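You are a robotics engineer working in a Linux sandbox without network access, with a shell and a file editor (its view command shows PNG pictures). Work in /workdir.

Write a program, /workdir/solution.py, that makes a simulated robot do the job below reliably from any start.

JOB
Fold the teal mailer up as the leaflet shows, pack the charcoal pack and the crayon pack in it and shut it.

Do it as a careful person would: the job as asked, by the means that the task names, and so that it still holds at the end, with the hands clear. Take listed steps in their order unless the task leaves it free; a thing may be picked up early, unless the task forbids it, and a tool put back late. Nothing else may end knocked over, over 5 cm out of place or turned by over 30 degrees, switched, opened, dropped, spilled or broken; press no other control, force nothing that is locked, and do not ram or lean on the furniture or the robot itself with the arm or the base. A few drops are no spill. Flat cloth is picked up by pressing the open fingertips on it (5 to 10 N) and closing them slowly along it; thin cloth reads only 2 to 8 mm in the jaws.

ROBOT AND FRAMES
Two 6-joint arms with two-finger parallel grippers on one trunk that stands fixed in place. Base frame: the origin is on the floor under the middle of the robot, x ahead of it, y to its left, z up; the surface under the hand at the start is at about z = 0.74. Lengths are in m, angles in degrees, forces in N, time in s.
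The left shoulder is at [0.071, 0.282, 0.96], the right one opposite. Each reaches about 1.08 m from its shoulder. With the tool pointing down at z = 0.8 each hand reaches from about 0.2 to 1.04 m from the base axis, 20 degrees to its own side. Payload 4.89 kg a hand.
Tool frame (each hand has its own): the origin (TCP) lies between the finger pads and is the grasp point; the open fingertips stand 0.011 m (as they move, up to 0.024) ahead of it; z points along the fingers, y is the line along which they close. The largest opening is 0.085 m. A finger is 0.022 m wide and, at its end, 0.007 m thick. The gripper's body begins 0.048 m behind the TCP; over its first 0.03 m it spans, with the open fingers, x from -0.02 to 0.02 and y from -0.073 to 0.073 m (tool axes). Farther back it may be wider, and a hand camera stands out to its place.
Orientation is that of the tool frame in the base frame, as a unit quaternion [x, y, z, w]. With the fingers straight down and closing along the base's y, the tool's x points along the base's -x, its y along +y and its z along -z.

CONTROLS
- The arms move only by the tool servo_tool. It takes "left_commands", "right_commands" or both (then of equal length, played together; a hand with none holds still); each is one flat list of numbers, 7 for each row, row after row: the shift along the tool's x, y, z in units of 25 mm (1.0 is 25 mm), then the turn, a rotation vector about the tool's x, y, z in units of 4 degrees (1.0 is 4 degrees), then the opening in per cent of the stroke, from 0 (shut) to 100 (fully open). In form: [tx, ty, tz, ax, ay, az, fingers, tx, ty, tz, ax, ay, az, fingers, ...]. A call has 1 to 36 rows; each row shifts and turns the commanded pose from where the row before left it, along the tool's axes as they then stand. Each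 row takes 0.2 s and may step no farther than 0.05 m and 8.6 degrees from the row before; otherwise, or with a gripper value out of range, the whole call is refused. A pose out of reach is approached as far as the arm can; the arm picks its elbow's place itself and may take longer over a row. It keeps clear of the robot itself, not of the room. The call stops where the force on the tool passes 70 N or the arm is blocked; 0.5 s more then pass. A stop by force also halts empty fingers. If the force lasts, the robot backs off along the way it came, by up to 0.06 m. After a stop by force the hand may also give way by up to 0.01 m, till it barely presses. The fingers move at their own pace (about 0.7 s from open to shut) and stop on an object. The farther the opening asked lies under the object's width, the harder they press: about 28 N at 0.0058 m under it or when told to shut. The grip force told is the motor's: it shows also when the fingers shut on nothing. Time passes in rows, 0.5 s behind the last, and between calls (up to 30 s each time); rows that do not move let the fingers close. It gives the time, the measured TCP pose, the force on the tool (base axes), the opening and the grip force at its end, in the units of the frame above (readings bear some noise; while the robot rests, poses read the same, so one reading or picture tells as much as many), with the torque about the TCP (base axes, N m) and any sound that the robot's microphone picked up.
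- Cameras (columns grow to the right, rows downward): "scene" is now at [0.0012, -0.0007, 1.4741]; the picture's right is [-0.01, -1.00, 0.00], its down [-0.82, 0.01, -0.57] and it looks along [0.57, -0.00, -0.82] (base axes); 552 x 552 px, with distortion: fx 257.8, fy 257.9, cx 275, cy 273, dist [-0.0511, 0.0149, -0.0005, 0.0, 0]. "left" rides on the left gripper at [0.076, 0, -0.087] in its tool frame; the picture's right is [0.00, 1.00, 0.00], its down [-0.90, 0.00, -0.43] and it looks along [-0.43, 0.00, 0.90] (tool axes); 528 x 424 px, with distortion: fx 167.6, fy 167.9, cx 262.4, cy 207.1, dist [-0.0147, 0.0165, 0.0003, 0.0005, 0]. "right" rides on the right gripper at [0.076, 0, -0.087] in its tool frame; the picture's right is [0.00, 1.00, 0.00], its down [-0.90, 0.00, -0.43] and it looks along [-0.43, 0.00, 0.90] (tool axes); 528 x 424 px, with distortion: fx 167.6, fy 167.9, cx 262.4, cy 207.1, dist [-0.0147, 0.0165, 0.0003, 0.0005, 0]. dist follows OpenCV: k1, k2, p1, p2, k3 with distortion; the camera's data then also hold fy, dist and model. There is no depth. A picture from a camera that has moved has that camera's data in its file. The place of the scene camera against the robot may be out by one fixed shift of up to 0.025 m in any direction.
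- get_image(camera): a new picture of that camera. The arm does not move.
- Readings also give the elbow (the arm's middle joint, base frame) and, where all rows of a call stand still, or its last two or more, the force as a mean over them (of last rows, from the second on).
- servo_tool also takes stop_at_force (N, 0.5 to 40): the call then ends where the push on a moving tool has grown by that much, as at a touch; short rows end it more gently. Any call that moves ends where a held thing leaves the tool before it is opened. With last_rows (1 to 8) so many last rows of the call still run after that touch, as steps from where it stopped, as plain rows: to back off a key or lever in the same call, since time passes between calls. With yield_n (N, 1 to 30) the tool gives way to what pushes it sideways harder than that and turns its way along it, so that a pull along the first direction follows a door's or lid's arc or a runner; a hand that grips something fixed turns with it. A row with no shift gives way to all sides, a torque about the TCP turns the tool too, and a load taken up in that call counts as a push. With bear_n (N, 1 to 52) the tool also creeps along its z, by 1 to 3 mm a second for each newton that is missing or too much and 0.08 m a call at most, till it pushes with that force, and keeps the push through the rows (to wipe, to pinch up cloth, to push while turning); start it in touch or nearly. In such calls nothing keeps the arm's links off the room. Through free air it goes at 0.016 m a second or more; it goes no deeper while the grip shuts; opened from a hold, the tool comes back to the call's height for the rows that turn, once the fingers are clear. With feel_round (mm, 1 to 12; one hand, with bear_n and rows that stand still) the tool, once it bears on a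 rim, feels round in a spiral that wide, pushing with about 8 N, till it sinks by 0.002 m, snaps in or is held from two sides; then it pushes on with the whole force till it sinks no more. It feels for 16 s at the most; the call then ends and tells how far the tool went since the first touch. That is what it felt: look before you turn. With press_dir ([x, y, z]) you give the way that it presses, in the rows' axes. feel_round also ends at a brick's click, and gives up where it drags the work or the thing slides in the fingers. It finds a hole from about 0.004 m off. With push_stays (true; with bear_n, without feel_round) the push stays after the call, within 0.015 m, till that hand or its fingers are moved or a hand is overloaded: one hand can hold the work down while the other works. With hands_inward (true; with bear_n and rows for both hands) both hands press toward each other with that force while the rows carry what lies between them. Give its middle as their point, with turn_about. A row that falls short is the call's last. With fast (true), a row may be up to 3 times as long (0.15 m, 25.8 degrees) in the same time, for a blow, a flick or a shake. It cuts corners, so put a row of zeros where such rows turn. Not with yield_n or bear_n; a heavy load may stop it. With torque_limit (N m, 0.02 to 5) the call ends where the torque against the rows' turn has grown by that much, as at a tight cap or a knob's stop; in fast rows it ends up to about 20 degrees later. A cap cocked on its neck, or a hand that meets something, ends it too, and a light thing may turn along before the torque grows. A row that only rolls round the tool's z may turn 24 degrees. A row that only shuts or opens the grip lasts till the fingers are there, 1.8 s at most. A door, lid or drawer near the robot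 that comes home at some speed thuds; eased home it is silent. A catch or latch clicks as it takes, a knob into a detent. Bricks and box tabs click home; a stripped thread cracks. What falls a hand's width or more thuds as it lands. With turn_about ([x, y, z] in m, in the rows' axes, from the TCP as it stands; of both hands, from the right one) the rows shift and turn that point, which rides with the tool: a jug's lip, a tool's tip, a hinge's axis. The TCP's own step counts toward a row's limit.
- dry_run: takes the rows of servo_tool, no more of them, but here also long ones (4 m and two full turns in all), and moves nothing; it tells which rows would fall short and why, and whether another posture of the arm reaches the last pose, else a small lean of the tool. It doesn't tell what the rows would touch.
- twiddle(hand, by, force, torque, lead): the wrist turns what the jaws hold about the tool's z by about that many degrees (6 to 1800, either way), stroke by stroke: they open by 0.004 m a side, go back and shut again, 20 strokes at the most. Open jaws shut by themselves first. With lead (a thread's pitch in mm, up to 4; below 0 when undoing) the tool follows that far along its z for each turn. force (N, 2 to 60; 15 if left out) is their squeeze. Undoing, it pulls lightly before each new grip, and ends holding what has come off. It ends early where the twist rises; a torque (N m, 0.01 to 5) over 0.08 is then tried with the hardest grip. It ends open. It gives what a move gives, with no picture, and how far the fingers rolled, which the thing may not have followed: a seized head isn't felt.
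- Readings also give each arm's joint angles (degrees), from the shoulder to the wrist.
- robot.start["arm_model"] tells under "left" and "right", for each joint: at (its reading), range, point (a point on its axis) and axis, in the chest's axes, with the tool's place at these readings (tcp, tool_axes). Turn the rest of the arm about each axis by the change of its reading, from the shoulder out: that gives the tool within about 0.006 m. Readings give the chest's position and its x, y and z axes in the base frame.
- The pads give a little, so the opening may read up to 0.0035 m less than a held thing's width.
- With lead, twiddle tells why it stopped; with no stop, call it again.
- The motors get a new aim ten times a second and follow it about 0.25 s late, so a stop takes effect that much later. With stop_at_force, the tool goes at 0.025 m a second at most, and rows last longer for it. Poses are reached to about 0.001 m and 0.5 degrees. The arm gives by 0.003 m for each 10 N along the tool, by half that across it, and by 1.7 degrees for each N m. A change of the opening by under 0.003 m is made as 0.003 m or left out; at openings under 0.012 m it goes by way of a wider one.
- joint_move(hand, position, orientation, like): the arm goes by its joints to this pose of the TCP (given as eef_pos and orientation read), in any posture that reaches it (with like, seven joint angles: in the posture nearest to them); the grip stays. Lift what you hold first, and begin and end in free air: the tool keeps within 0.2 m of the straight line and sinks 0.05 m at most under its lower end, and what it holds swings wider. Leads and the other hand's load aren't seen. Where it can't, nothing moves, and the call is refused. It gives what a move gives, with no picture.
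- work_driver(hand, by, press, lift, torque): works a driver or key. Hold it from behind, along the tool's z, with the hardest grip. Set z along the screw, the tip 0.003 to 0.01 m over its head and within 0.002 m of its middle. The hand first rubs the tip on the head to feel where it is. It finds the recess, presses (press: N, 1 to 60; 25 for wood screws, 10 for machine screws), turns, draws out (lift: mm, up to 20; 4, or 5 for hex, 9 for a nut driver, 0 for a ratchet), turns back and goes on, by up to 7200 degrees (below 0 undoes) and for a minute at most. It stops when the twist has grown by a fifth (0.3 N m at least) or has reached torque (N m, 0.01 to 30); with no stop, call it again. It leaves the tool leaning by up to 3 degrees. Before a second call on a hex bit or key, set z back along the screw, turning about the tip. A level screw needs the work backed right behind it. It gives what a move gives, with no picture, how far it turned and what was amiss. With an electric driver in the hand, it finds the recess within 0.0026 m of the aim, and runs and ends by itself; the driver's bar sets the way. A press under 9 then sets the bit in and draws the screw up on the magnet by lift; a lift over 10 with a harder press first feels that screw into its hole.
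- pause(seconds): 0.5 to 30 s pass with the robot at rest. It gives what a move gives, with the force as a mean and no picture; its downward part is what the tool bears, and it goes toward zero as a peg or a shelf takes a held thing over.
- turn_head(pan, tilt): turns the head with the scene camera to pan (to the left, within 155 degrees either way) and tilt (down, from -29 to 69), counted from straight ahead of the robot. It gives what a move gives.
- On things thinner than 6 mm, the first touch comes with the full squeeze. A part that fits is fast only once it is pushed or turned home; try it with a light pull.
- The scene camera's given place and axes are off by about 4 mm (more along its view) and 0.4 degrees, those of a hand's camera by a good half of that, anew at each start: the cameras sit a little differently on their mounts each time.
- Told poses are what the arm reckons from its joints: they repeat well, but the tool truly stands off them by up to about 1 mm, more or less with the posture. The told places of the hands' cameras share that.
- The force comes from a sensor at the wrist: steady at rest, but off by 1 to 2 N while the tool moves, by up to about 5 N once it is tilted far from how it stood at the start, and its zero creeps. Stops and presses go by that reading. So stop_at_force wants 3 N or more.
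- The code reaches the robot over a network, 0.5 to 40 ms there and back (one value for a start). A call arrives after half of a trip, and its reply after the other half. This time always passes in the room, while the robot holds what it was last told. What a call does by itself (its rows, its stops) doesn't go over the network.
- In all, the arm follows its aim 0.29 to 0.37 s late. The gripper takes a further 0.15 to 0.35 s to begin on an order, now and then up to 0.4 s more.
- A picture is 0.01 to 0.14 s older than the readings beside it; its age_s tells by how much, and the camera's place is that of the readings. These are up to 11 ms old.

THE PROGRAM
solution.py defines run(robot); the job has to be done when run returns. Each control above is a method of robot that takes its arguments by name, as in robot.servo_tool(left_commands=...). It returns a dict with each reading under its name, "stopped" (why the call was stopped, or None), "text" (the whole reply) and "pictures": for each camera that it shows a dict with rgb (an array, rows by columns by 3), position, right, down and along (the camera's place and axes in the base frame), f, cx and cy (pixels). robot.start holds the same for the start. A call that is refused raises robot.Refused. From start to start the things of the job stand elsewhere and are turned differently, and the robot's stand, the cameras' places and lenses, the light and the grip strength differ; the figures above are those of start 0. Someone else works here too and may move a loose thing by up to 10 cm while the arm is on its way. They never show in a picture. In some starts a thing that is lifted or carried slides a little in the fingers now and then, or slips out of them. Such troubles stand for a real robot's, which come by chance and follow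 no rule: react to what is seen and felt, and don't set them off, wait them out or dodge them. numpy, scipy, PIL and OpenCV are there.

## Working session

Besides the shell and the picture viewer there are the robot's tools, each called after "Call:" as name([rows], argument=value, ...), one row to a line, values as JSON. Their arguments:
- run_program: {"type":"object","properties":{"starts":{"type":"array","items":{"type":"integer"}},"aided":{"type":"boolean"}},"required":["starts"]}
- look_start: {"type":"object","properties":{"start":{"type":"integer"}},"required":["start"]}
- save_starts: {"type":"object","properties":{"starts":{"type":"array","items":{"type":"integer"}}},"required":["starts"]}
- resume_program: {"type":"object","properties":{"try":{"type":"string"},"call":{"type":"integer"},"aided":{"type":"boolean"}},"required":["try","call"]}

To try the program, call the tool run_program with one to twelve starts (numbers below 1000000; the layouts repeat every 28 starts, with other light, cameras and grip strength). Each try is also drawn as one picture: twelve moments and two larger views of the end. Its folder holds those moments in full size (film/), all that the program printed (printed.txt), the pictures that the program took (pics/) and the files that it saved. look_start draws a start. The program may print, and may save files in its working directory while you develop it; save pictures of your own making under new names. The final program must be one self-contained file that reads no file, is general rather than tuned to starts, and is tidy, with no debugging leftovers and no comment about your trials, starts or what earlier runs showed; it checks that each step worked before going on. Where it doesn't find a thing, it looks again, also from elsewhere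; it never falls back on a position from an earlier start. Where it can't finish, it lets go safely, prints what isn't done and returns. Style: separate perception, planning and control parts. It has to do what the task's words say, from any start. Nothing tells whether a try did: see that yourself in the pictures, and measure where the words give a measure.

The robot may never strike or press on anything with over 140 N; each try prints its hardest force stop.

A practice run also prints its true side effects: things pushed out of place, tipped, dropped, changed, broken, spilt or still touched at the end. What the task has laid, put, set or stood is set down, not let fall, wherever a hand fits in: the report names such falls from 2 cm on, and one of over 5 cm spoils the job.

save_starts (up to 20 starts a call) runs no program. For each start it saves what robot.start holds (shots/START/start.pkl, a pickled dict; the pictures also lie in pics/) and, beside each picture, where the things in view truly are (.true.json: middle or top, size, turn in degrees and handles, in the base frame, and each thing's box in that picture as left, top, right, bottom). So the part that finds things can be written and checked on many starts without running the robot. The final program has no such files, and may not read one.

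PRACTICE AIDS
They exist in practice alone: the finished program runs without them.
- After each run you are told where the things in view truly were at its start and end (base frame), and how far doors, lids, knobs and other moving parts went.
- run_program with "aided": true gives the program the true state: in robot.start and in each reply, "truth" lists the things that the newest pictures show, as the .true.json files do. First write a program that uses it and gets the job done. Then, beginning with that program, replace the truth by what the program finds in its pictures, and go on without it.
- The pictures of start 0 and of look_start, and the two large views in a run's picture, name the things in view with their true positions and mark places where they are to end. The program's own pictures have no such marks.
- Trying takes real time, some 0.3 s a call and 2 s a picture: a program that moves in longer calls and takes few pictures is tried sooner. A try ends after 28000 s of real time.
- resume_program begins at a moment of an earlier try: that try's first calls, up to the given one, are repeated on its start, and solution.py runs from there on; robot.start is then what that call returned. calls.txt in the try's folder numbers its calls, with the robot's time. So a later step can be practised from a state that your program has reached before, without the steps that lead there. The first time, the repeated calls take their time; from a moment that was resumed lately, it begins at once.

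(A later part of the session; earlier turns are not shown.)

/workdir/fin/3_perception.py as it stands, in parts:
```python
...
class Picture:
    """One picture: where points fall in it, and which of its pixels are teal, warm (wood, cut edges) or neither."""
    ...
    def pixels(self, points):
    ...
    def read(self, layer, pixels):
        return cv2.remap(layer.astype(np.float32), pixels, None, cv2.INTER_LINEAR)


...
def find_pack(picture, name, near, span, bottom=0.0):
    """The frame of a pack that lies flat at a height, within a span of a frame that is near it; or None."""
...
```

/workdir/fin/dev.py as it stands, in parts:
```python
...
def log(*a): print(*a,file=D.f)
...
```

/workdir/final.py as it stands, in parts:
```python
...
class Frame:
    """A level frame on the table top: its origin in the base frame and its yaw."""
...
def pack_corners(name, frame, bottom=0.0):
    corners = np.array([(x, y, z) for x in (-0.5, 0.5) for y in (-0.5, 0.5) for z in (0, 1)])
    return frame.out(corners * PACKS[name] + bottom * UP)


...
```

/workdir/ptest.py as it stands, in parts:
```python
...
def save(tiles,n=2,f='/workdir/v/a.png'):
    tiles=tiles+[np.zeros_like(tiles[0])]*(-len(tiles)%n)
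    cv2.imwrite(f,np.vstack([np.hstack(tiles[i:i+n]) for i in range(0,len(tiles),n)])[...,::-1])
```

Call:
run_program(starts=[0,9,24,15], aided=true)

```text
start 0: the program ran to its end; ended at 363 s after 177 calls; force stops 5, the hardest at 85 N; side effects: none; picture: runs/050_start0/film.png
truly, at the start (base frame, m): teal mailer middle [0.58, -0.016, 0.741], turned -84.0 degrees; charcoal pack middle [0.652, 0.329, 0.748], turned 64.0 degrees; teal mailer inside top [0.584, -0.016, 0.743], turned -84.0 degrees; crayon pack middle [0.484, -0.329, 0.748], turned 147.0 degrees; teal mailer right inner wall middle [0.602, -0.219, 0.741], turned to 0.0 degrees (shut 90.0, open 0.0); teal mailer right wall top middle [0.598, -0.185, 0.741], turned to 0.0 degrees (shut 90.0, open 0.0); teal mailer right front ear middle [0.51, -0.148, 0.741], turned to -0.0 degrees (shut 90.0, open 0.0); teal mailer right outer wall middle [0.595, -0.15, 0.741], turned to -0.0 degrees (shut 90.0, open 0.0); teal mailer left inner wall middle [0.559, 0.187, 0.741], turned to 0.0 degrees (shut 90.0, open 0.0); teal mailer left lid wing middle [0.737, 0.116, 0.741], turned to 0.0 degrees (shut 90.0, open 0.0); teal mailer left back ear middle [0.651, 0.116, 0.741], turned to 0.0 degrees (shut 90.0, open 0.0); teal mailer left wall top middle [0.563, 0.153, 0.741], turned to 0.0 degrees (shut 90.0, open 0.0); teal mailer right back ear middle [0.677, -0.13, 0.741], turned to 0.0 degrees (shut 90.0, open 0.0); teal mailer left outer wall middle [0.566, 0.118, 0.741], turned to -0.0 degrees (shut 90.0, open 0.0); teal mailer front wall middle [0.496, -0.025, 0.741], turned to 0.0 degrees (shut 90.0, open 0.0); teal mailer right lid wing middle [0.761, -0.113, 0.741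], turned to 0.0 degrees (shut 90.0, open 0.0)
truly, at the end (base frame, m): teal mailer middle [0.545, -0.001, 0.742], turned -90.0 degrees; charcoal pack middle [0.652, 0.329, 0.748], turned 64.0 degrees; teal mailer inside top [0.549, -0.001, 0.743], turned -90.0 degrees; crayon pack middle [0.484, -0.329, 0.748], turned 147.0 degrees; teal mailer left lid wing middle [0.645, 0.114, 0.828], turned to 5.6 degrees (shut 90.0, open 0.0); teal mailer right lid wing middle [0.643, -0.116, 0.828], turned to 7.5 degrees (shut 90.0, open 0.0); teal mailer left inner wall middle [0.545, 0.204, 0.742], turned to 0.5 degrees (shut 90.0, open 0.0); teal mailer right inner wall middle [0.544, -0.205, 0.742], turned to 0.9 degrees (shut 90.0, open 0.0); teal mailer left wall top middle [0.545, 0.169, 0.742], turned to 0.6 degrees (shut 90.0, open 0.0); teal mailer right wall top middle [0.544, -0.17, 0.742], turned to 0.0 degrees (shut 90.0, open 0.0); teal mailer left back ear middle [0.625, 0.123, 0.757], turned to -3.3 degrees (shut 90.0, open 0.0); teal mailer right back ear middle [0.624, -0.124, 0.757], turned to -3.3 degrees (shut 90.0, open 0.0); teal mailer left front ear middle [0.485, 0.123, 0.771], turned to -0.9 degrees (shut 90.0, open 0.0); teal mailer tuck flap middle [0.639, -0.001, 0.908], turned to 0.9 degrees (shut 90.0, open 0.0); teal mailer left outer wall middle [0.545, 0.134, 0.742], turned to 0.1 degrees (shut 90.0, open 0.0); teal mailer right outer wall middle [0.544, -0.136, 0.742], turned to 0.0 degrees (shut 90.0, open 0.0)
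truly, parts that move: teal mailer right inner wall turns from 90 (shut) to 0 (open) degrees: 0 at the start, 0 to 1.1 on the way, 0.9 at the end; teal mailer right wall top turns from 90 (shut) to 0 (open) degrees: 0 at the start, -0.2 to 1.2 on the way, 0 at the end; teal mailer right front ear turns from 90 (shut) to 0 (open) degrees: -0 at the start, -8.6 to 0.9 on the way, -8.6 at the end; teal mailer right outer wall turns from 90 (shut) to 0 (open) degrees: -0 at the start, -1.8 to 0.4 on the way, 0 at the end; teal mailer left inner wall turns from 90 (shut) to 0 (open) degrees: 0 at the start, 0 to 0.7 on the way, 0.5 at the end; teal mailer left lid wing turns from 90 (shut) to 0 (open) degrees: 0 at the start, 0 to 6.8 on the way, 5.6 at the end; teal mailer left back ear turns from 90 (shut) to 0 (open) degrees: 0 at the start, -36.4 to 0.1 on the way, -3.3 at the end; teal mailer left wall top turns from 90 (shut) to 0 (open) degrees: 0 at the start, 0 to 2 on the way, 0.6 at the end
the front wall is not folded yet (the blank does not come to the edge); backing off
the front wall is not folded yet (the blank does not come to the edge); backing off
the front wall is not folded yet (stopped in row 20 (right hand): the force on the tool passed its limit at 85 N (the readings are from after the stop); the commanded pose is now the measured one); backing off
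the left back ear is not folded yet (stopped in row 4 (left hand): the force on the tool passed its limit at 71 N (the readings are from after the stop); the commanded pose is now the measured one); backing off
the left back ear is not folded yet (stopped in row 4 (left hand): the force on the tool passed its limit at 70 N (the readings are from after the stop); the commanded pose is now the measured one); backing off
the left back ear is not folded yet (stopped in row 4 (left hand): the force on the tool passed its limit at 70 N (the readings are from after the stop); the commanded pose is now the measured one); backing off
the left back ear is not folded yet (stopped in row 4 (left hand): the force on the tool passed its limit at 75 N (the readings are from after the stop); the commanded pose is now the measured one); backing off
Not done: the left back ear is not folded.

start 9: the program ran to its end; ended at 659 s after 311 calls; force stops 0; side effects: none; picture: runs/050_start9/film.png
truly, at the start (base frame, m): teal mailer middle [0.818, 0.061, 0.741], turned 111.0 degrees; charcoal pack middle [0.746, 0.39, 0.748], turned 9.0 degrees; teal mailer inside top [0.814, 0.06, 0.743], turned 111.0 degrees; crayon pack middle [0.913, -0.257, 0.748], turned 63.0 degrees; teal mailer right lid wing middle [0.618, 0.109, 0.741], turned to 0.0 degrees (shut 90.0, open 0.0); teal mailer right inner wall middle [0.746, 0.252, 0.741], turned to 0.0 degrees (shut 90.0, open 0.0); teal mailer right back ear middle [0.695, 0.147, 0.741], turned to 0.0 degrees (shut 90.0, open 0.0); teal mailer right wall top middle [0.758, 0.22, 0.741], turned to 0.0 degrees (shut 90.0, open 0.0); teal mailer right outer wall middle [0.77, 0.187, 0.741], turned to -0.0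 degrees (shut 90.0, open 0.0)
truly, at the end (base frame, m): teal mailer middle [0.662, -0.005, 0.741], turned -92.0 degrees; charcoal pack middle [0.661, -0.007, 0.751], turned -93.0 degrees; teal mailer inside top [0.666, -0.005, 0.743], turned -92.0 degrees; crayon pack middle [0.661, -0.008, 0.768], turned 88.0 degrees
truly, parts that move: teal mailer right lid wing turns from 90 (shut) to 0 (open) degrees: 0 at the start, 0 to 162 on the way, 93.9 at the end; teal mailer right inner wall turns from 90 (shut) to 0 (open) degrees: 0 at the start, 0 to 120.7 on the way, 92.3 at the end; teal mailer right back ear turns from 90 (shut) to 0 (open) degrees: 0 at the start, -36.8 to 148 on the way, 89.5 at the end; teal mailer right wall top turns from 90 (shut) to 0 (open) degrees: 0 at the start, 0 to 88.3 on the way, 87 at the end; teal mailer right outer wall turns from 90 (shut) to 0 (open) degrees: -0 at the start, -0 to 90.4 on the way, 89.6 at the end; teal mailer right front ear turns from 90 (shut) to 0 (open) degrees: -0 at the start, -5.1 to 150.8 on the way, 89.5 at the end; teal mailer front wall turns from 90 (shut) to 0 (open) degrees: 0 at the start, -3.3 to 137.4 on the way, 89 at the end; teal mailer back wall turns from 90 (shut) to 0 (open) degrees: -0 at the start, -0.5 to 151.1 on the way, 88.9 at the end
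Not done: the crayon pack is not to be seen.

start 24: the program ran to its end; ended at 178 s after 111 calls; force stops 0; side effects: none; picture: runs/050_start24/film.png
truly, at the start (base frame, m): teal mailer middle [0.686, 0.015, 0.741], turned -86.0 degrees; charcoal pack middle [0.746, 0.404, 0.748], turned 44.0 degrees; teal mailer inside top [0.69, 0.015, 0.743], turned -86.0 degrees; crayon pack middle [0.819, -0.168, 0.748], turned 76.0 degrees; teal mailer right inner wall middle [0.699, -0.189, 0.741], turned to 0.0 degrees (shut 90.0, open 0.0); teal mailer right wall top middle [0.697, -0.155, 0.741], turned to 0.0 degrees (shut 90.0, open 0.0); teal mailer right outer wall middle [0.695, -0.12, 0.741], turned to -0.0 degrees (shut 90.0, open 0.0); teal mailer right front ear middle [0.61, -0.114, 0.741], turned to -0.0 degrees (shut 90.0, open 0.0); teal mailer right back ear middle [0.778, -0.103, 0.741], turned to 0.0 degrees (shut 90.0, open 0.0); teal mailer front wall middle [0.601, 0.009, 0.741], turned to 0.0 degrees (shut 90.0, open 0.0); teal mailer right lid wing middle [0.863, -0.089, 0.741], turned to 0.0 degrees (shut 90.0, open 0.0); teal mailer back wall middle [0.771, 0.021, 0.741], turned to -0.0 degrees (shut 90.0, open 0.0); teal mailer left inner wall middle [0.672, 0.219, 0.741], turned to 0.0 degrees (shut 90.0, open 0.0); teal mailer left front ear middle [0.593, 0.133, 0.741], turned to -0.0 degrees (shut 90.0, open 0.0); teal mailer left wall top middle [0.674, 0.184, 0.741], turned to 0.0 degrees (shut 90.0, open 0.0); teal mailer lid middle [0.855, 0.026, 0.741], turned to -0.0 degrees (shut 90.0, open 0.0)
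truly, at the end (base frame, m): teal mailer middle [0.686, 0.015, 0.741], turned -86.0 degrees; charcoal pack middle [0.746, 0.404, 0.748], turned 44.0 degrees; teal mailer inside top [0.69, 0.015, 0.743], turned -86.0 degrees; crayon pack middle [0.819, -0.168, 0.748], turned 76.0 degrees; teal mailer right inner wall middle [0.699, -0.189, 0.741], turned to 0.0 degrees (shut 90.0, open 0.0); teal mailer right wall top middle [0.697, -0.155, 0.741], turned to 0.0 degrees (shut 90.0, open 0.0); teal mailer right back ear middle [0.778, -0.103, 0.741], turned to 0.0 degrees (shut 90.0, open 0.0); teal mailer right outer wall middle [0.695, -0.12, 0.741], turned to -0.0 degrees (shut 90.0, open 0.0); teal mailer right lid wing middle [0.863, -0.089, 0.741], turned to 0.0 degrees (shut 90.0, open 0.0); teal mailer right front ear middle [0.61, -0.114, 0.741], turned to -0.0 degrees (shut 90.0, open 0.0); teal mailer back wall middle [0.771, 0.021, 0.741], turned to -0.0 degrees (shut 90.0, open 0.0); teal mailer lid middle [0.855, 0.026, 0.741], turned to -0.0 degrees (shut 90.0, open 0.0); teal mailer tuck flap middle [0.935, 0.032, 0.741], turned to -0.0 degrees (shut 90.0, open 0.0); teal mailer front wall middle [0.601, 0.009, 0.741], turned to 0.0 degrees (shut 90.0, open 0.0)
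truly, parts that move: teal mailer right inner wall turns from 90 (shut) to 0 (open) degrees: 0 at the start, 0 to 0 on the way, 0 at the end; teal mailer right wall top turns from 90 (shut) to 0 (open) degrees: 0 at the start, 0 to 0 on the way, 0 at the end; teal mailer right outer wall turns from 90 (shut) to 0 (open) degrees: -0 at the start, -0 to -0 on the way, -0 at the end; teal mailer right front ear turns from 90 (shut) to 0 (open) degrees: -0 at the start, -0 to -0 on the way, -0 at the end; teal mailer right back ear turns from 90 (shut) to 0 (open) degrees: 0 at the start, 0 to 0 on the way, 0 at the end; teal mailer front wall turns from 90 (shut) to 0 (open) degrees: 0 at the start, 0 to 0 on the way, 0 at the end; teal mailer right lid wing turns from 90 (shut) to 0 (open) degrees: 0 at the start, 0 to 0 on the way, 0 at the end; teal mailer back wall turns from 90 (shut) to 0 (open) degrees: -0 at the start, -0 to -0 on the way, -0 at the end
the crayon pack is not out of the way yet (it does not lie still); backing off
the crayon pack is not out of the way yet (it does not lie still); backing off
the crayon pack is not out of the way yet (it does not lie still); backing off
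the crayon pack is not out of the way yet (it does not lie still); backing off
Not done: the crayon pack is not out of the way.

start 15: the program ran to its end; ended at 259 s after 126 calls; force stops 2, the hardest at 76 N; side effects: home box on the floor; picture: runs/050_start15/film.png
truly, at the start (base frame, m): teal mailer middle [0.716, 0.149, 0.741], turned 33.0 degrees; charcoal pack middle [0.735, 0.517, 0.748], turned 54.0 degrees; teal mailer inside top [0.714, 0.152, 0.743], turned 33.0 degrees; crayon pack middle [0.566, -0.14, 0.748], turned 112.0 degrees; teal mailer tuck flap middle [0.58, 0.358, 0.741], turned to -0.0 degrees (shut 90.0, open 0.0); teal mailer lid middle [0.624, 0.291, 0.741], turned to -0.0 degrees (shut 90.0, open 0.0); teal mailer left lid wing middle [0.527, 0.228, 0.741], turned to 0.0 degrees (shut 90.0, open 0.0); teal mailer right lid wing middle [0.72, 0.354, 0.741], turned to 0.0 degrees (shut 90.0, open 0.0); teal mailer left inner wall middle [0.546, 0.037, 0.741], turned to 0.0 degrees (shut 90.0, open 0.0); teal mailer left front ear middle [0.659, 0.011, 0.741], turned to -0.0 degrees (shut 90.0, open 0.0); teal mailer left wall top middle [0.574, 0.056, 0.741], turned to 0.0 degrees (shut 90.0, open 0.0); teal mailer back wall middle [0.669, 0.221, 0.741], turned to -0.0 degrees (shut 90.0, open 0.0); teal mailer left back ear middle [0.567, 0.151, 0.741], turned to 0.0 degrees (shut 90.0, open 0.0); teal mailer left outer wall middle [0.603, 0.075, 0.741], turned to -0.0 degrees (shut 90.0, open 0.0); teal mailer right back ear middle [0.774, 0.287, 0.741], turned to 0.0 degrees (shut 90.0, open 0.0); teal mailer front wall middle [0.763, 0.077, 0.741], turned to 0.0 degrees (shut 90.0, open 0.0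)
truly, at the end (base frame, m): teal mailer middle [0.291, 0.069, 0.034], turned 69.0 degrees; charcoal pack middle [0.735, 0.517, 0.748], turned 54.0 degrees; crayon pack middle [0.563, -0.371, 0.748], turned 180.0 degrees
truly, parts that move: teal mailer tuck flap turns from 90 (shut) to 0 (open) degrees: -0 at the start, -0 to 1.6 on the way, 1.1 at the end; teal mailer lid turns from 90 (shut) to 0 (open) degrees: -0 at the start, -0 to 62.8 on the way, 59.8 at the end; teal mailer left lid wing turns from 90 (shut) to 0 (open) degrees: 0 at the start, 0 to 4.7 on the way, 4.7 at the end; teal mailer right lid wing turns from 90 (shut) to 0 (open) degrees: 0 at the start, -1.2 to 5.7 on the way, 5.6 at the end; teal mailer left inner wall turns from 90 (shut) to 0 (open) degrees: 0 at the start, 0 to 0.2 on the way, 0.1 at the end; teal mailer left front ear turns from 90 (shut) to 0 (open) degrees: -0 at the start, -0 to -0 on the way, -0 at the end; teal mailer left wall top turns from 90 (shut) to 0 (open) degrees: 0 at the start, -0.1 to 2 on the way, 0.8 at the end; teal mailer back wall turns from 90 (shut) to 0 (open) degrees: -0 at the start, -0.4 to 150.6 on the way, 91.6 at the end
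the front wall is not folded yet (the blank does not come to the edge); backing off
the front wall is not folded yet (stopped in row 7 (left hand): the arm was blocked (hand on the other arm); the commanded pose is now the measured one); backing off
Not done: stopped in row 3 (right hand): the force on the tool passed its limit at 76 N (the readings are from after the stop) (hand on the other arm); the commanded pose is now the measured one.
The hands could not be taken clear: stopped in row 5 (right hand): the force on the tool passed its limit at 70 N (the readings are from after the stop) (hand on the other arm); the commanded pose is now the measured one.
```

```bash
cd /workdir && cat > lg.sh <<'E'
# lg.sh run_start from to [grep]
awk -v a=$2 -v b=$3 '{ if ($1 ~ /^[0-9]+$/) n=$1; if (n>=a && n<=b) print }' runs/$1/log.txt | sed -E 's/; the commanded pose is now the measured one//; s/<[a-z_]+//; s/ \(the readings are from after the stop\)//; s/the force on the tool passed its limit/LIMIT/; s/np.float64//; s/ +/ /g; s/\[ /[/g; s/ \]/]/g; s/ [0-9]+s / /' | cut -c1-190 | grep -E "${4:-.}"
E
chmod +x lg.sh; ./lg.sh 050_start15 12 32 'slide|SEE|EDGE'; ./lg.sh 050_start15 50 200 | grep -v "look:"
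```

```text
17 slide:2 L[37 -110 2]F6w0 R[-297 -198 -0]F1w0 |[-120.1 -138. -6.9] 
18 slide:2 L[18 -188 110]F0w0 R[-330 -102 109]F1w0 |[-130. -141.9 -29.3] 
19 slide:4 L[34 185 228]F0w0 R[48 -73 228]F1w0 |[19.6 16.2 6.7] 
 SEE 21 right [268 45] err[0.3 -2.4 0.] 
22 slide:2 L[-73 193 0]F1w0 R[-56 -153 -0]F1w0 |[-62.1 21.3 -65.3] 
23 slide:2 L[9 208 111]F0w0 R[-149 -116 110]F1w0 |[-66.7 45.9 -92.8] 
24 slide:4 L[-130 97 230]F0w0 R[131 96 229]F1w0 |[0.7 3.5 1.] 
 SEE 26 right [337 30] err[2.7 0.6 0.] 
50 slide:4 L[-130 96 229]F1w0 R[129 96 228]F1w0 |[0.3 0.3 0.3] 
 SEE 52 right [291 67] err[0.8 0. -0.2] 
 EDGE right ((495.8), -90.18)
53 tip_lid_onto_fingers:2 L[-45 -103 19]F1w0 R[117 269 22]F4w0 |[-0.8 0.2 0.4] 
54 tip_lid_onto_fingers:4 L[-45 -103 -5]F2w0 R[117 269 13]F4w0 FW=-3 |[-0.8 -1.4 0.2] tilt10 
55 tip_lid_onto_fingers:5 R[63 243 12]F4w0 |[-0.8 -1.4 0.2] tilt10 
56 tip_lid_onto_fingers:6 L[-46 -104 40]F0w0 |[-0.8 -1.1 0.3] tilt7 
57 raise_back_wall:12 L[-31 15 26]F1w0 |[-1.5 -2. 0.4] tilt7 
58 raise_back_wall:12 L[-30 15 8]F4w0 BW=6 L=4 |[-1.5 -2.2 0.7] tilt1 
59 raise_back_wall:12 L[-31 15 5]F35w0 |[-1.5 -2. 0.7] 
60 raise_back_wall:12 L[-31 15 5]F39w0 |[-1.5 -2. 0.7] 
61 raise_back_wall:14 R[62 197 126]F4w0 BW=45 L=2 |[-1.5 -1.9 0.8] 
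62 raise_back_wall:16 L[-32 13 24]F1w0 |[-2.5 -3.8 0.4] 
63 raise_back_wall:17 L[-157 -0 30]F1w0 |[-3.5 -4.9 0.8] 
64 raise_back_wall:17 L[-157 -0 8]F1w0 |[-3.5 -5.8 0.4] 
65 raise_back_wall:17 L[-157 0 4]F32w0 |[-3.5 -5.8 0.4] 
66 raise_back_wall:17 L[-157 -0 4]F40w0 |[-3.5 -5.8 0.4] 
67 raise_back_wall:18 R[62 22 46]F3w0 BW=129 |[-3.5 -5.8 0.5] 
68 raise_back_wall:20 R[61 24 22]F25w0 BW=146 LBE=-19 RBE=-19 |[-3.5 -5.8 0.5] 
69 raise_back_wall:21 R[61 24 18]F27w0 BW=151 LBE=-35 RBE=-35 |[-3.5 -5.8 0.5] 
70 raise_back_wall:22 R[61 23 24]F3w0 BW=146 LBE=-28 RBE=-28 |[-3.5 -5.8 0.4] 
71 raise_back_wall:24 R[191 124 206]F4w0 BW=86 LBE=-14 RBE=-14 |[-3.5 -5.8 0.4] 
72 raise_back_wall:27 L[-156 -2 58]F2w0 |[-3.8 -5.8 0.4] 
73 raise_back_wall:28 L[-170 56 219]F0w0 R[171 55 219]F0w0 |[-3.8 -5.8 0.4] 
 SEE 75 right [210 61] BW=87 err[0.7 0.7 -0.2] 
 SEE 77 right [218 58] err[0.5 0.7 -0.2] 
 EDGE right ((495.5), -90.13)
78 slide:2 L[-159 99 111]F1w0 R[166 -49 110]F1w0 LBE=-10 L=12 RBE=-10 |[6.2 5.3 4.2] 
79 slide:4 L[-170 57 219]F0w0 R[171 55 219]F0w0 |[3.9 -19.5 4.6] 
 SEE 81 right [200 69] err[0.4 1.2 -0.2] L-12 RBE-9
 EDGE right ((496.3), -90.26)
82 slide:2 L[-159 103 111]F1w0 R[155 -66 110]F1w0 LW=4 L=31 |[21.7 -26.4 -18.2] 
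83 slide:4 L[-170 56 219]F0w0 R[171 55 219]F1w0 BW=70 |[28. -43.5 -14.1] 
 SEE 85 right NONE RESCUED
 EDGE right ((496.1), -90.19)
86 slide:2 L[-177 -75 111]F1w0 R[104 144 111]F1w0 RW=6 |[-70.4 49.8 28.1] 
87 slide:4 L[-170 56 219]F0w0 R[172 55 219]F0w0 BW=94 L=63 |[-28.1 22.2 13.9] 
 SEE 89 right NONE RESCUED
 EDGE right ((496.3), -90.23)
90 slide:2 L[-118 81 110]F1w0 R[164 -140 111]F0w0 L=60 |[24.4 -31.1 -3.7] 
91 slide:4 L[-170 56 219]F1w0 R[170 56 219]F1w0 |[3. -2.3 10.3] 
 SEE 93 right [201 53] err[0.7 -0.8 0.2] 
 EDGE right ((496.0), -90.22)
94 slide:2 L[-149 104 111]F1w0 R[143 -96 111]F0w0 |[-0.8 -7.4 -3.7] 
95 slide:4 L[-170 56 219]F1w0 R[170 57 219]F1w0 |[4.4 -10. 6.7] 
 SEE 97 right [177 53] err[0.5 -0.3 0.] 
 EDGE right ((496.1), -90.21)
98 slide:2 L[-157 102 110]F0w0 R[149 -79 110]F1w0 |[0.6 -1.5 -2.4] 
99 slide:4 L[-170 56 219]F1w0 R[169 58 219]F1w0 |[5.8 -11.7 4.4] 
 SEE 101 right [177 40] err[0.8 0.1 -0.1] 
 SEE 103 right [195 41] err[0.5 -0.2 -0.2] 
 EDGE right ((495.8), -90.18)
104 slide:2 L[-163 96 111]F0w0 R[151 -71 111]F1w0 |[-0.8 0.9 -0.7] 
105 slide:4 L[-170 56 219]F1w0 R[170 56 220]F0w0 |[5.5 -10.7 3.5] 
 SEE 107 right [182 40] err[0.6 -0.2 -0.1] 
 EDGE right ((495.6), -90.14)
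108 slide:2 L[-165 73 110]F1w0 R[160 54 111]F1w0 BW=92 LBE=-13 RBE=-13 |[-8.1 -28.5 -3.3] 
109 slide:4 L[-171 56 219]F1w0 R[170 57 219]F0w0 |[-0.4 -19.6 0.1] 
 SEE 111 right [134 38] err[0.4 0.1 -0.] 
 EDGE right ((495.9), -90.22)
112 slide:2 L[-162 -32 110]F0w0 R[163 112 111]F1w0 |[-68.9 -240.1 159.] tilt13 thud 
113 slide:4 L[-170 56 219]F0w0 R[170 56 220]F0w0 |[-68.2 -280.2 159.2] tilt13 
 SEE 115 right NONE RESCUED
 EDGE right ((495.8), -90.17)
116 slide:2 L[188 -123 1]F1w0 R[-135 -249 1]F1w0 |[0. 0. 0.] tilt13 
117 slide:2 L[171 -452 0]F1w0 R[-139 -296 2]F1w0 |[0. 0. 0.] tilt13 
118 slide:2 L[121 -492 110]F0w0 R[-112 -217 111]F1w0 |[0. 0. 0.] tilt13 
119 slide:4 L[37 80 152]F1w0 R[-40 -21 157]F1w0 |[-338.1 106.4 72.1] tilt13 stopped in row 7 (left hand): the arm was blocked (hand on the other arm) left hand out of reach, approached as fa
120 back_off:7 L[41 81 197]F1w0 |[-338.1 106.4 72.1] tilt13 
121 withdraw:2 L[-27 45 181]F41w0 |[-338.1 106.4 72.1] tilt13 left hand out of reach, approached as far as the arm can: row 3 (row 3: the arm would meet the other arm; short by 0.027 m and 3
122 back_off:7 R[-62 -32 178]F54w0 |[-338.1 106.4 72.1] tilt13 
123 withdraw:2 R[-45 -36 178]F2w0 |[-338.1 106.4 72.1] tilt13 stopped in row 3 (right hand): LIMIT at 76 N (hand on the other arm) 
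124 back_off:7 L[-9 61 245]F1w0 |[-338.1 106.4 72.1] tilt13 
125 withdraw:2 L[-107 4 178]F1w0 |[-338.1 106.4 72.1] tilt13 stopped in row 5 (right hand): LIMIT at 70 N (hand on the other arm) left hand out of reach, approached as far as the arm can: ro
mounts {'scene': array([2.7, 1.8, -6.6, -0.1, 0.4, 0.]), 'left': array([0.4, 1.2, 0.2, 0.1, -0.2, 0.]), 'right': array([1.3, 0.6, 1.4, 0.3, 0. , 0.2])}
angles {'T': 1, 'L': 60, 'LW': 5, 'RW': 6, 'LIW': 0, 'LFE': 0, 'LWT': 1, 'BW': 92, 'LBE': -13, 'LOW': 0, 'RBE': -13, 'FW': -1, 'ROW': 0, 'RWT': 1, 'RIW': 0, 'RFE': 0}
```

```bash
cd /workdir && ./lg.sh 050_start0 30 72 | grep -v "look:\|calib"; echo; ./lg.sh 050_start24 1 24
```

```text
 SEE 31 right [353 16] err[0.4 0.7 -0.5] 
 EDGE right ((395.9), -89.9)
32 slide:2 L[-171 16 110]F1w0 R[154 -6 111]F0w0 |[-10. -67.3 -3.9] 
33 slide:4 L[-130 97 229]F1w0 R[130 95 231]F1w0 |[2.1 -0.9 -0.1] 
 SEE 35 right [271 66] err[0.8 0.8 -0.1] 
 EDGE right ((395.9), -90.04)
36 tip_lid_onto_fingers:2 L[-45 -104 20]F1w0 R[116 268 22]F5w0 |[-0.7 -0.8 0.1] 
37 tip_lid_onto_fingers:4 L[-45 -104 -4]F3w0 R[116 268 13]F5w0 FW=-3 |[-0.7 -1.5 0.2] tilt8 
38 tip_lid_onto_fingers:5 R[61 242 14]F5w0 |[-0.7 -1.5 0.2] tilt9 
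39 tip_lid_onto_fingers:6 L[-45 -104 40]F1w0 |[-1.7 -2.2 0.4] tilt8 
40 raise_back_wall:12 L[-31 14 27]F1w0 |[-2. -2.6 0.7] tilt7 
41 raise_back_wall:12 L[-30 15 8]F3w0 BW=6 L=4 |[-2.2 -2.6 0.9] tilt1 
42 raise_back_wall:12 L[-30 15 5]F37w0 |[-2.2 -2. 0.9] 
43 raise_back_wall:12 L[-30 15 5]F39w0 |[-2.2 -2. 0.9] 
44 raise_back_wall:14 R[61 197 125]F5w0 BW=44 L=2 |[-2.2 -1.9 1.] 
45 raise_back_wall:16 L[-32 13 26]F1w0 |[-2.7 -2.7 0.9] 
46 raise_back_wall:17 L[-156 1 29]F2w0 |[-3.2 -3.8 0.7] 
47 raise_back_wall:17 L[-157 1 8]F2w0 |[-3.2 -3.8 0.6] 
48 raise_back_wall:17 L[-157 1 4]F32w0 |[-3.2 -3.8 0.6] 
49 raise_back_wall:17 L[-157 1 4]F37w0 |[-3.2 -3.8 0.6] 
50 raise_back_wall:18 R[61 22 45]F4w0 BW=131 |[-3.2 -4. 0.5] 
51 raise_back_wall:20 R[61 25 23]F24w0 BW=146 LBE=-19 RBE=-19 |[-3.2 -4.5 0.5] 
52 raise_back_wall:21 R[60 25 19]F26w0 BW=151 LBE=-36 RBE=-36 |[-3.2 -4.5 0.5] 
53 raise_back_wall:22 R[62 23 26]F4w0 BW=145 LBE=-27 RBE=-27 |[-3. -4.8 0.1] 
54 raise_back_wall:24 R[192 124 206]F4w0 BW=86 LBE=-15 RBE=-15 |[-2.9 -4.8 0.1] 
55 raise_back_wall:27 L[-156 -2 60]F1w0 |[-3.4 -4.8 0.6] 
56 raise_back_wall:28 L[-170 57 219]F0w0 R[170 56 219]F0w0 |[-3.4 -5.1 0.4] 
 SEE 58 right [201 57] BW=87 err[0.9 1. -0.1] 
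 SEE 60 right [205 59] err[1. 1. -0.1] 
 EDGE right ((395.8), -90.05)
61 slide:2 L[-162 97 111]F0w0 R[162 -48 110]F0w0 LBE=-10 L=10 RBE=-11 |[3.7 7. 3.5] 
62 slide:4 L[-170 55 219]F1w0 R[170 56 219]F0w0 |[4. -17.1 3.7] 
 SEE 64 right [206 68] err[0.8 0.6 -0.1] L-10 RBE-8
 EDGE right ((395.7), -89.97)
65 slide:2 L[-161 99 111]F1w0 R[155 -65 111]F0w0 |[11.9 -17.1 -4.6] 
66 slide:4 L[-169 56 218]F0w0 R[171 57 219]F1w0 BW=83 |[17.8 -32.7 -1.2] 
 SEE 68 right NONE RESCUED
 EDGE right None
69 slide:2 L[-183 101 111]F1w0 R[146 -36 111]F1w0 |[10.4 -8.1 0.3] 
70 slide:4 L[-171 56 219]F1w0 R[170 56 219]F0w0 BW=77 |[28.1 -41. -0.9] 
 SEE 72 right [154 95] err[0.7 0.2 0.2] BW+5
 EDGE right None

1 overview:2 
 SEE 2 scene [249 66] err[-0.2 9.2 -0.5] 
 EDGE scene ((553.8), -90.54)
3 look:3 L[-129 104 230]F0w0 |[0.3 -9.2 0.5] 
 SEE 4 left [352 14] err[-0.3 -3.6 -0.2] 
 EDGE scene ((542.6), -90.08)
 PACK 2 ch scene [-2.8 -0. 0.]
 PACK 2 cr scene [-1.9 -0.5 -6.]
6 pick_up:7 R[194 125 110]F0w85 |[0.2 3.6 0.1] 
 PACK 7 cr right None
8 pick_up:12 R[194 124 220]F2w85 |[0.2 3.6 0.1] 
9 overview:2 L[-517 -167 290]F1w0 R[520 -238 290]F1w0 |[0.2 3.5 0.2] 
 PACK 10 cr scene [-1.9 -0.5 -6.]
11 pick_up:7 R[194 124 110]F0w85 |[0.2 3.5 0.2] 
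 PACK 12 cr right None
13 pick_up:12 R[195 124 220]F1w85 |[0.2 3.5 0.2] 
14 overview:2 L[-517 -168 290]F1w0 R[520 -238 289]F1w0 |[0.2 3.5 0.2] 
 PACK 15 cr scene [-1.9 -0.5 -6.]
16 pick_up:7 R[194 125 111]F0w85 |[0.2 3.5 0.2] 
 PACK 17 cr right None
18 pick_up:12 R[194 124 220]F1w85 |[0.2 3.5 0.2] 
19 overview:2 L[-517 -169 290]F1w0 R[520 -238 290]F1w0 |[0.2 3.5 0.2] 
 PACK 20 cr scene [-1.9 -0.5 -6.]
21 pick_up:7 R[194 124 110]F1w85 |[0.2 3.5 0.2] 
 PACK 22 cr right None
23 pick_up:12 R[194 124 220]F1w85 |[0.2 3.5 0.2] 
24 overview:2 L[-518 -168 290]F1w0 R[521 -237 289]F1w0 |[0.2 3.5 0.2] 
 PACK 25 cr scene [-1.9 -0.5 -6.]
```

```bash
cd /workdir && ./lg.sh 050_start9 160 275 | grep -v "look:\|withdraw\|let_go\|steady"
```

```text
 SEE 161 right [160 6] err[-0.6 0.8 -0.5] 
 SEE 167 left [182 13] err[-0.9 -1. -0.] 
168 make_side:8 R[29 -55 49]F1w3 L[-261 -9 13]F2w0 |[7.1 -0.9 -0.] tilt1 
169 make_side:10 L[-216 -10 8]F3w0 |[6.9 -0.9 -0.] tilt1 
170 make_side:11 R[27 -52 45]F34w3 L[-218 -9 19]F3w0 |[4.4 2.1 0.1] 
171 make_side:12 R[26 -52 45]F11w3 |[3.4 2.1 -0.1] tilt1 
172 make_side:13 L[-112 -10 117]F1w0 |[3.4 2.1 -0.1] 
173 make_side:15 L[-91 0 12]F1w30 |[3.4 2.1 -0.1] 
174 make_side:15 L[-99 0 14]F0w13 |[3.4 2.1 -0.1] 
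175 make_side:18 L[-101 24 24]F2w16 |[3.4 2.1 -0.1] 
176 make_side:23 L[-100 24 15]F2w8 |[3.4 2.1 -0.1] 
177 make_side:24 L[-100 25 9]F50w8 |[3.4 1.9 -0.4] 
178 make_side:25 L[-100 25 10]F27w16 |[3.4 1.9 -0.4] 
179 make_side:23 L[-100 24 10]F17w8 |[3.4 1.9 -0.4] 
180 make_side:24 L[-100 24 9]F53w8 |[3.4 1.3 -0.4] 
181 make_side:25 L[-100 24 9]F28w15 |[3.4 1.3 -0.4] 
182 make_side:28 L[-100 -13 80]F2w30 |[3.1 1.1 -0.] 
 SEE 185 left [130 23] LOW=8 LWT=89 LIW=90 err[0.1 -0.5 -0.2] 
 SEE 189 right [120 24] err[-0.9 0.3 0.] LWT+89 RESCUED
 SEE 195 left [134 47] err[0.1 -0.5 -0.2] 
196 make_side:8 R[29 -53 49]F1w3 L[-262 -11 13]F2w0 |[1.9 0.8 0.2] tilt6 
197 make_side:10 L[-217 -10 8]F3w0 |[1.9 1. -0.] tilt6 
198 make_side:11 R[25 -54 31]F1w3 L[-219 -11 19]F4w0 LIW=6 LOW=13 LWT=7 |[0.3 0.5 0.1] tilt1 
199 make_side:12 R[25 -54 30]F13w3 |[0.1 0.5 0.2] 
200 make_side:13 L[-111 -10 118]F2w0 LFE=89 LOW=85 |[0.3 1.3 -0.1] 
201 make_side:15 L[-91 1 13]F2w28 LBE=90 LIW=61 LOW=90 LWT=99 |[-0.1 1.3 -0.] 
202 make_side:15 L[-97 1 15]F4w16 LIW=99 LWT=74 |[-0.5 1.3 -0.1] 
203 make_side:18 L[-101 24 24]F2w16 LIW=106 LWT=70 |[-0.5 1.9 -0.2] 
204 make_side:23 L[-100 24 20]F7w10 LIW=110 |[-0.7 1.7 -0.1] 
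205 make_side:24 L[-100 23 15]F51w10 |[-0.5 1.7 -0.2] 
206 make_side:25 L[-99 24 14]F39w16 LIW=85 LWT=95 |[-0.5 1.7 -0.2] click, click 
207 make_side:28 L[-101 -12 76]F2w30 |[-1.5 1.3 0.5] 
 SEE 210 left [100 1] err[0.2 -0.9 -0.1] LWT-5 LIW+4
211 fold_flap:4 L[-176 81 125]F4w0 |[0.1 0.9 0.1] 
212 fold_flap:5 L[-131 81 116]F3w0 |[0.1 0.9 0.1] 
213 fold_flap:6 L[-57 39 116]F5w0 LW=160 L=-3 |[1. 1.2 -0.1] 
214 fold_flap:6 L[-57 39 116]F5w0 |[1. 1.2 -0.1] 
215 fold_flap:8 L[-163 18 136]F4w0 LW=93 |[0.8 1. 0.1] 
 SEE 218 left [104 7] LW=92 err[1.2 -1.7 -0.4] LWT-4
 SEE 222 left [128 4] err[1.2 -2. -0.4] LWT-4
 SEE 228 right [96 3] err[-0.3 -0.7 -0.1] LWT-4
229 fold_flap:4 R[175 84 125]F3w0 |[0.3 0.7 0.1] 
230 fold_flap:5 R[130 83 115]F3w0 |[0.3 0.7 0.1] 
231 fold_flap:6 R[56 38 116]F3w0 RW=162 |[0.1 0.7 0.1] 
232 fold_flap:6 R[56 38 116]F3w0 |[0.1 0.7 0.1] 
233 fold_flap:8 R[163 18 135]F2w0 RW=94 |[0.1 0.7 0.1] 
 SEE 236 right [102 3] RW=94 err[-1.7 -0.7 0.1] LWT-4
237 fold_tuck:11 R[32 60 244]F1w50 |[1.7 0.7 -0.1] 
238 fold_tuck:12 R[32 59 189]F1w50 |[1.7 0.7 -0.1] 
239 fold_tuck:13 R[32 59 189]F1w3 |[1.7 0.7 -0.1] 
240 fold_tuck:17 R[32 134 115]F3w3 L=-64 T=131 |[1.7 0.7 -0.1] 
241 fold_tuck:17 R[32 134 114]F3w3 |[1.9 0.7 -0.1] 
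242 fold_tuck:19 R[32 55 210]F5w30 L=-36 T=75 |[1.6 1.5 -0.] 
243 fold_tuck:20 R[170 30 240]F1w30 |[1.7 1.5 -0.] 
 SEE 245 right [110 39] L=-33 T=75 err[-1.4 -1. -0.2] LWT-4
 SEE 249 left [139 29] err[1.1 -1.9 -0.6] LWT-4
250 pick_up:7 L[-395 68 110]F0w85 |[-1.1 2.2 0.5] 
 PACK 251 ch left [-0.8 1.1 -1.]
252 pick_up:16 L[-398 70 30]F1w76 |[-1.1 2.2 0.5] 
253 pick_up:17 L[-398 70 4]F1w76 |[-1.1 2.2 0.5] 
254 pick_up:18 L[-398 70 3]F0w44 |[-1.1 2.2 0.5] 
255 pick_up:19 L[-398 70 20]F1w44 |[-1.1 2.2 0.5] ch[746. 390. 766.]t0 
256 pack:14 L[-214 -50 95]F1w44 |[-1.1 1.8 0.6] ch[619. 210. 840.]t0 
257 pack:17 L[0 -0 86]F1w44 |[-1.1 2.2 0.5] ch[661. -6. 831.]t0 
258 pack:20 L[1 0 24]F1w44 |[-1.2 2. 0.6] ch[661. -7. 770.]t0 
259 pack:21 L[1 0 17]F4w44 |[-1.2 2. 0.6] ch[661. -7. 763.]t0 
260 pack:22 L[1 1 18]F6w50 |[-1.2 1.2 0.5] ch[661. -7. 751.]t0 
261 pack:23 L[1 -50 131]F1w50 |[-1.1 1.2 0.5] 
 SEE 264 left [135 27] err[0.8 -2.2 -0.7] 
 PACK 264 ch left [1.5 -2.1 0.7]
265 pick_up:7 R[295 199 110]F0w85 |[-0.9 2.2 0.7] 
 PACK 266 cr right [-1. 1. 1.]
267 pick_up:16 R[296 199 30]F1w76 |[-0.9 2.2 0.7] 
268 pick_up:17 R[296 199 4]F0w76 |[-0.9 2.2 0.7] 
269 pick_up:18 R[296 199 3]F1w52 |[-0.9 2.2 0.7] 
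270 pick_up:19 R[296 199 21]F2w52 |[-0.9 2.2 0.7] cr[845. -309. 767.]t0 
271 pack:14 R[216 -50 95]F2w52 |[-0.9 2.2 0.7] cr[602. -221. 841.]t0 
272 pack:17 R[0 -0 85]F1w52 |[-0.8 2.2 0.7] cr[660. -8. 830.]t0 
273 pack:20 R[0 1 35]F1w52 |[-0.9 2.2 0.7] cr[661. -8. 781.]t0 
274 pack:21 R[1 1 26]F1w52 |[-0.9 2.2 0.7] cr[661. -8. 772.]t0 
275 pack:22 R[0 1 26]F1w56 |[-0.9 2.2 0.7] cr[661. -8. 768.]t0 
```

```bash
cd /workdir && cat > t6.py <<'E'
# t6.py run:n ... shows pack searches
exec(open('ptest.py').read())
_b=best_cover; last=[0]
def best_cover(*a):
    r=_b(*a); last[0]=r; return r
tiles=[]
for a in sys.argv[1:]:
    r,n=a.split(':'); s=[s for s in pickle.load(open(f'runs/{r}/shots.pkl','rb')) if s['n']==int(n)][0]; p=Picture(s['cam'],s['pic'],s['mount'])
    name,o,yaw,span,bottom=s['find'][0]; find_pack(p,name,Frame(o,yaw),span,bottom); f,sc=last[0]; t=s['packs'][name]; print(a,f.origin[:2],f.yaw,round(sc,2),t['centre'],t['yaw'])
    im=p.data['rgb'].copy(); c=np.dstack([p.wood,p.teal,p.drab]).astype(np.uint8)*200; c[p.orange]=(255,255,0)
    cv2.polylines(c,[cv2.convexHull(np.int32(p.pixels(pack_corners(name,f,bottom))))],True,(255,255,255))
    u,v=np.clip(p.pixels(np.array(t['centre'])*1000).astype(int),(110,100),(418,324))
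    tiles+=[cv2.resize(x[v-100:v+100,u-110:u+110],None,fx=1.8,fy=1.8) for x in (im,c)]
save(tiles,4)
E
grep PACK runs/050_start9/log.txt | head -8; python3 t6.py 050_start24:7 $(grep "PACK.*None" runs/050_start9/log.txt | grep "cr right" | head -1 | awk '{print "050_start9:"$2}')
```

```text
  PACK 2 ch scene [-3.4 -2.5  1. ]
  PACK 2 cr scene [ 3.6 -0.4  1. ]
  PACK 7 cr right [0.9 0.5 1. ]
  PACK 15 cr right [-0.  2. -1.]
  PACK 251 ch left [-0.8  1.1 -1. ]
  PACK 264 ch left [ 1.5 -2.1  0.7]
  PACK 266 cr right [-1.  1.  1.]
  PACK 279 cr right None
050_start24:7 [ 820. -168.] 76.0 1.52 [0.819, -0.168, 0.748] 76.0
050_start9:279 [661.4  -3.4] -89.92478368438654 1.6 [0.661, -0.008, 0.768] 88.0
```

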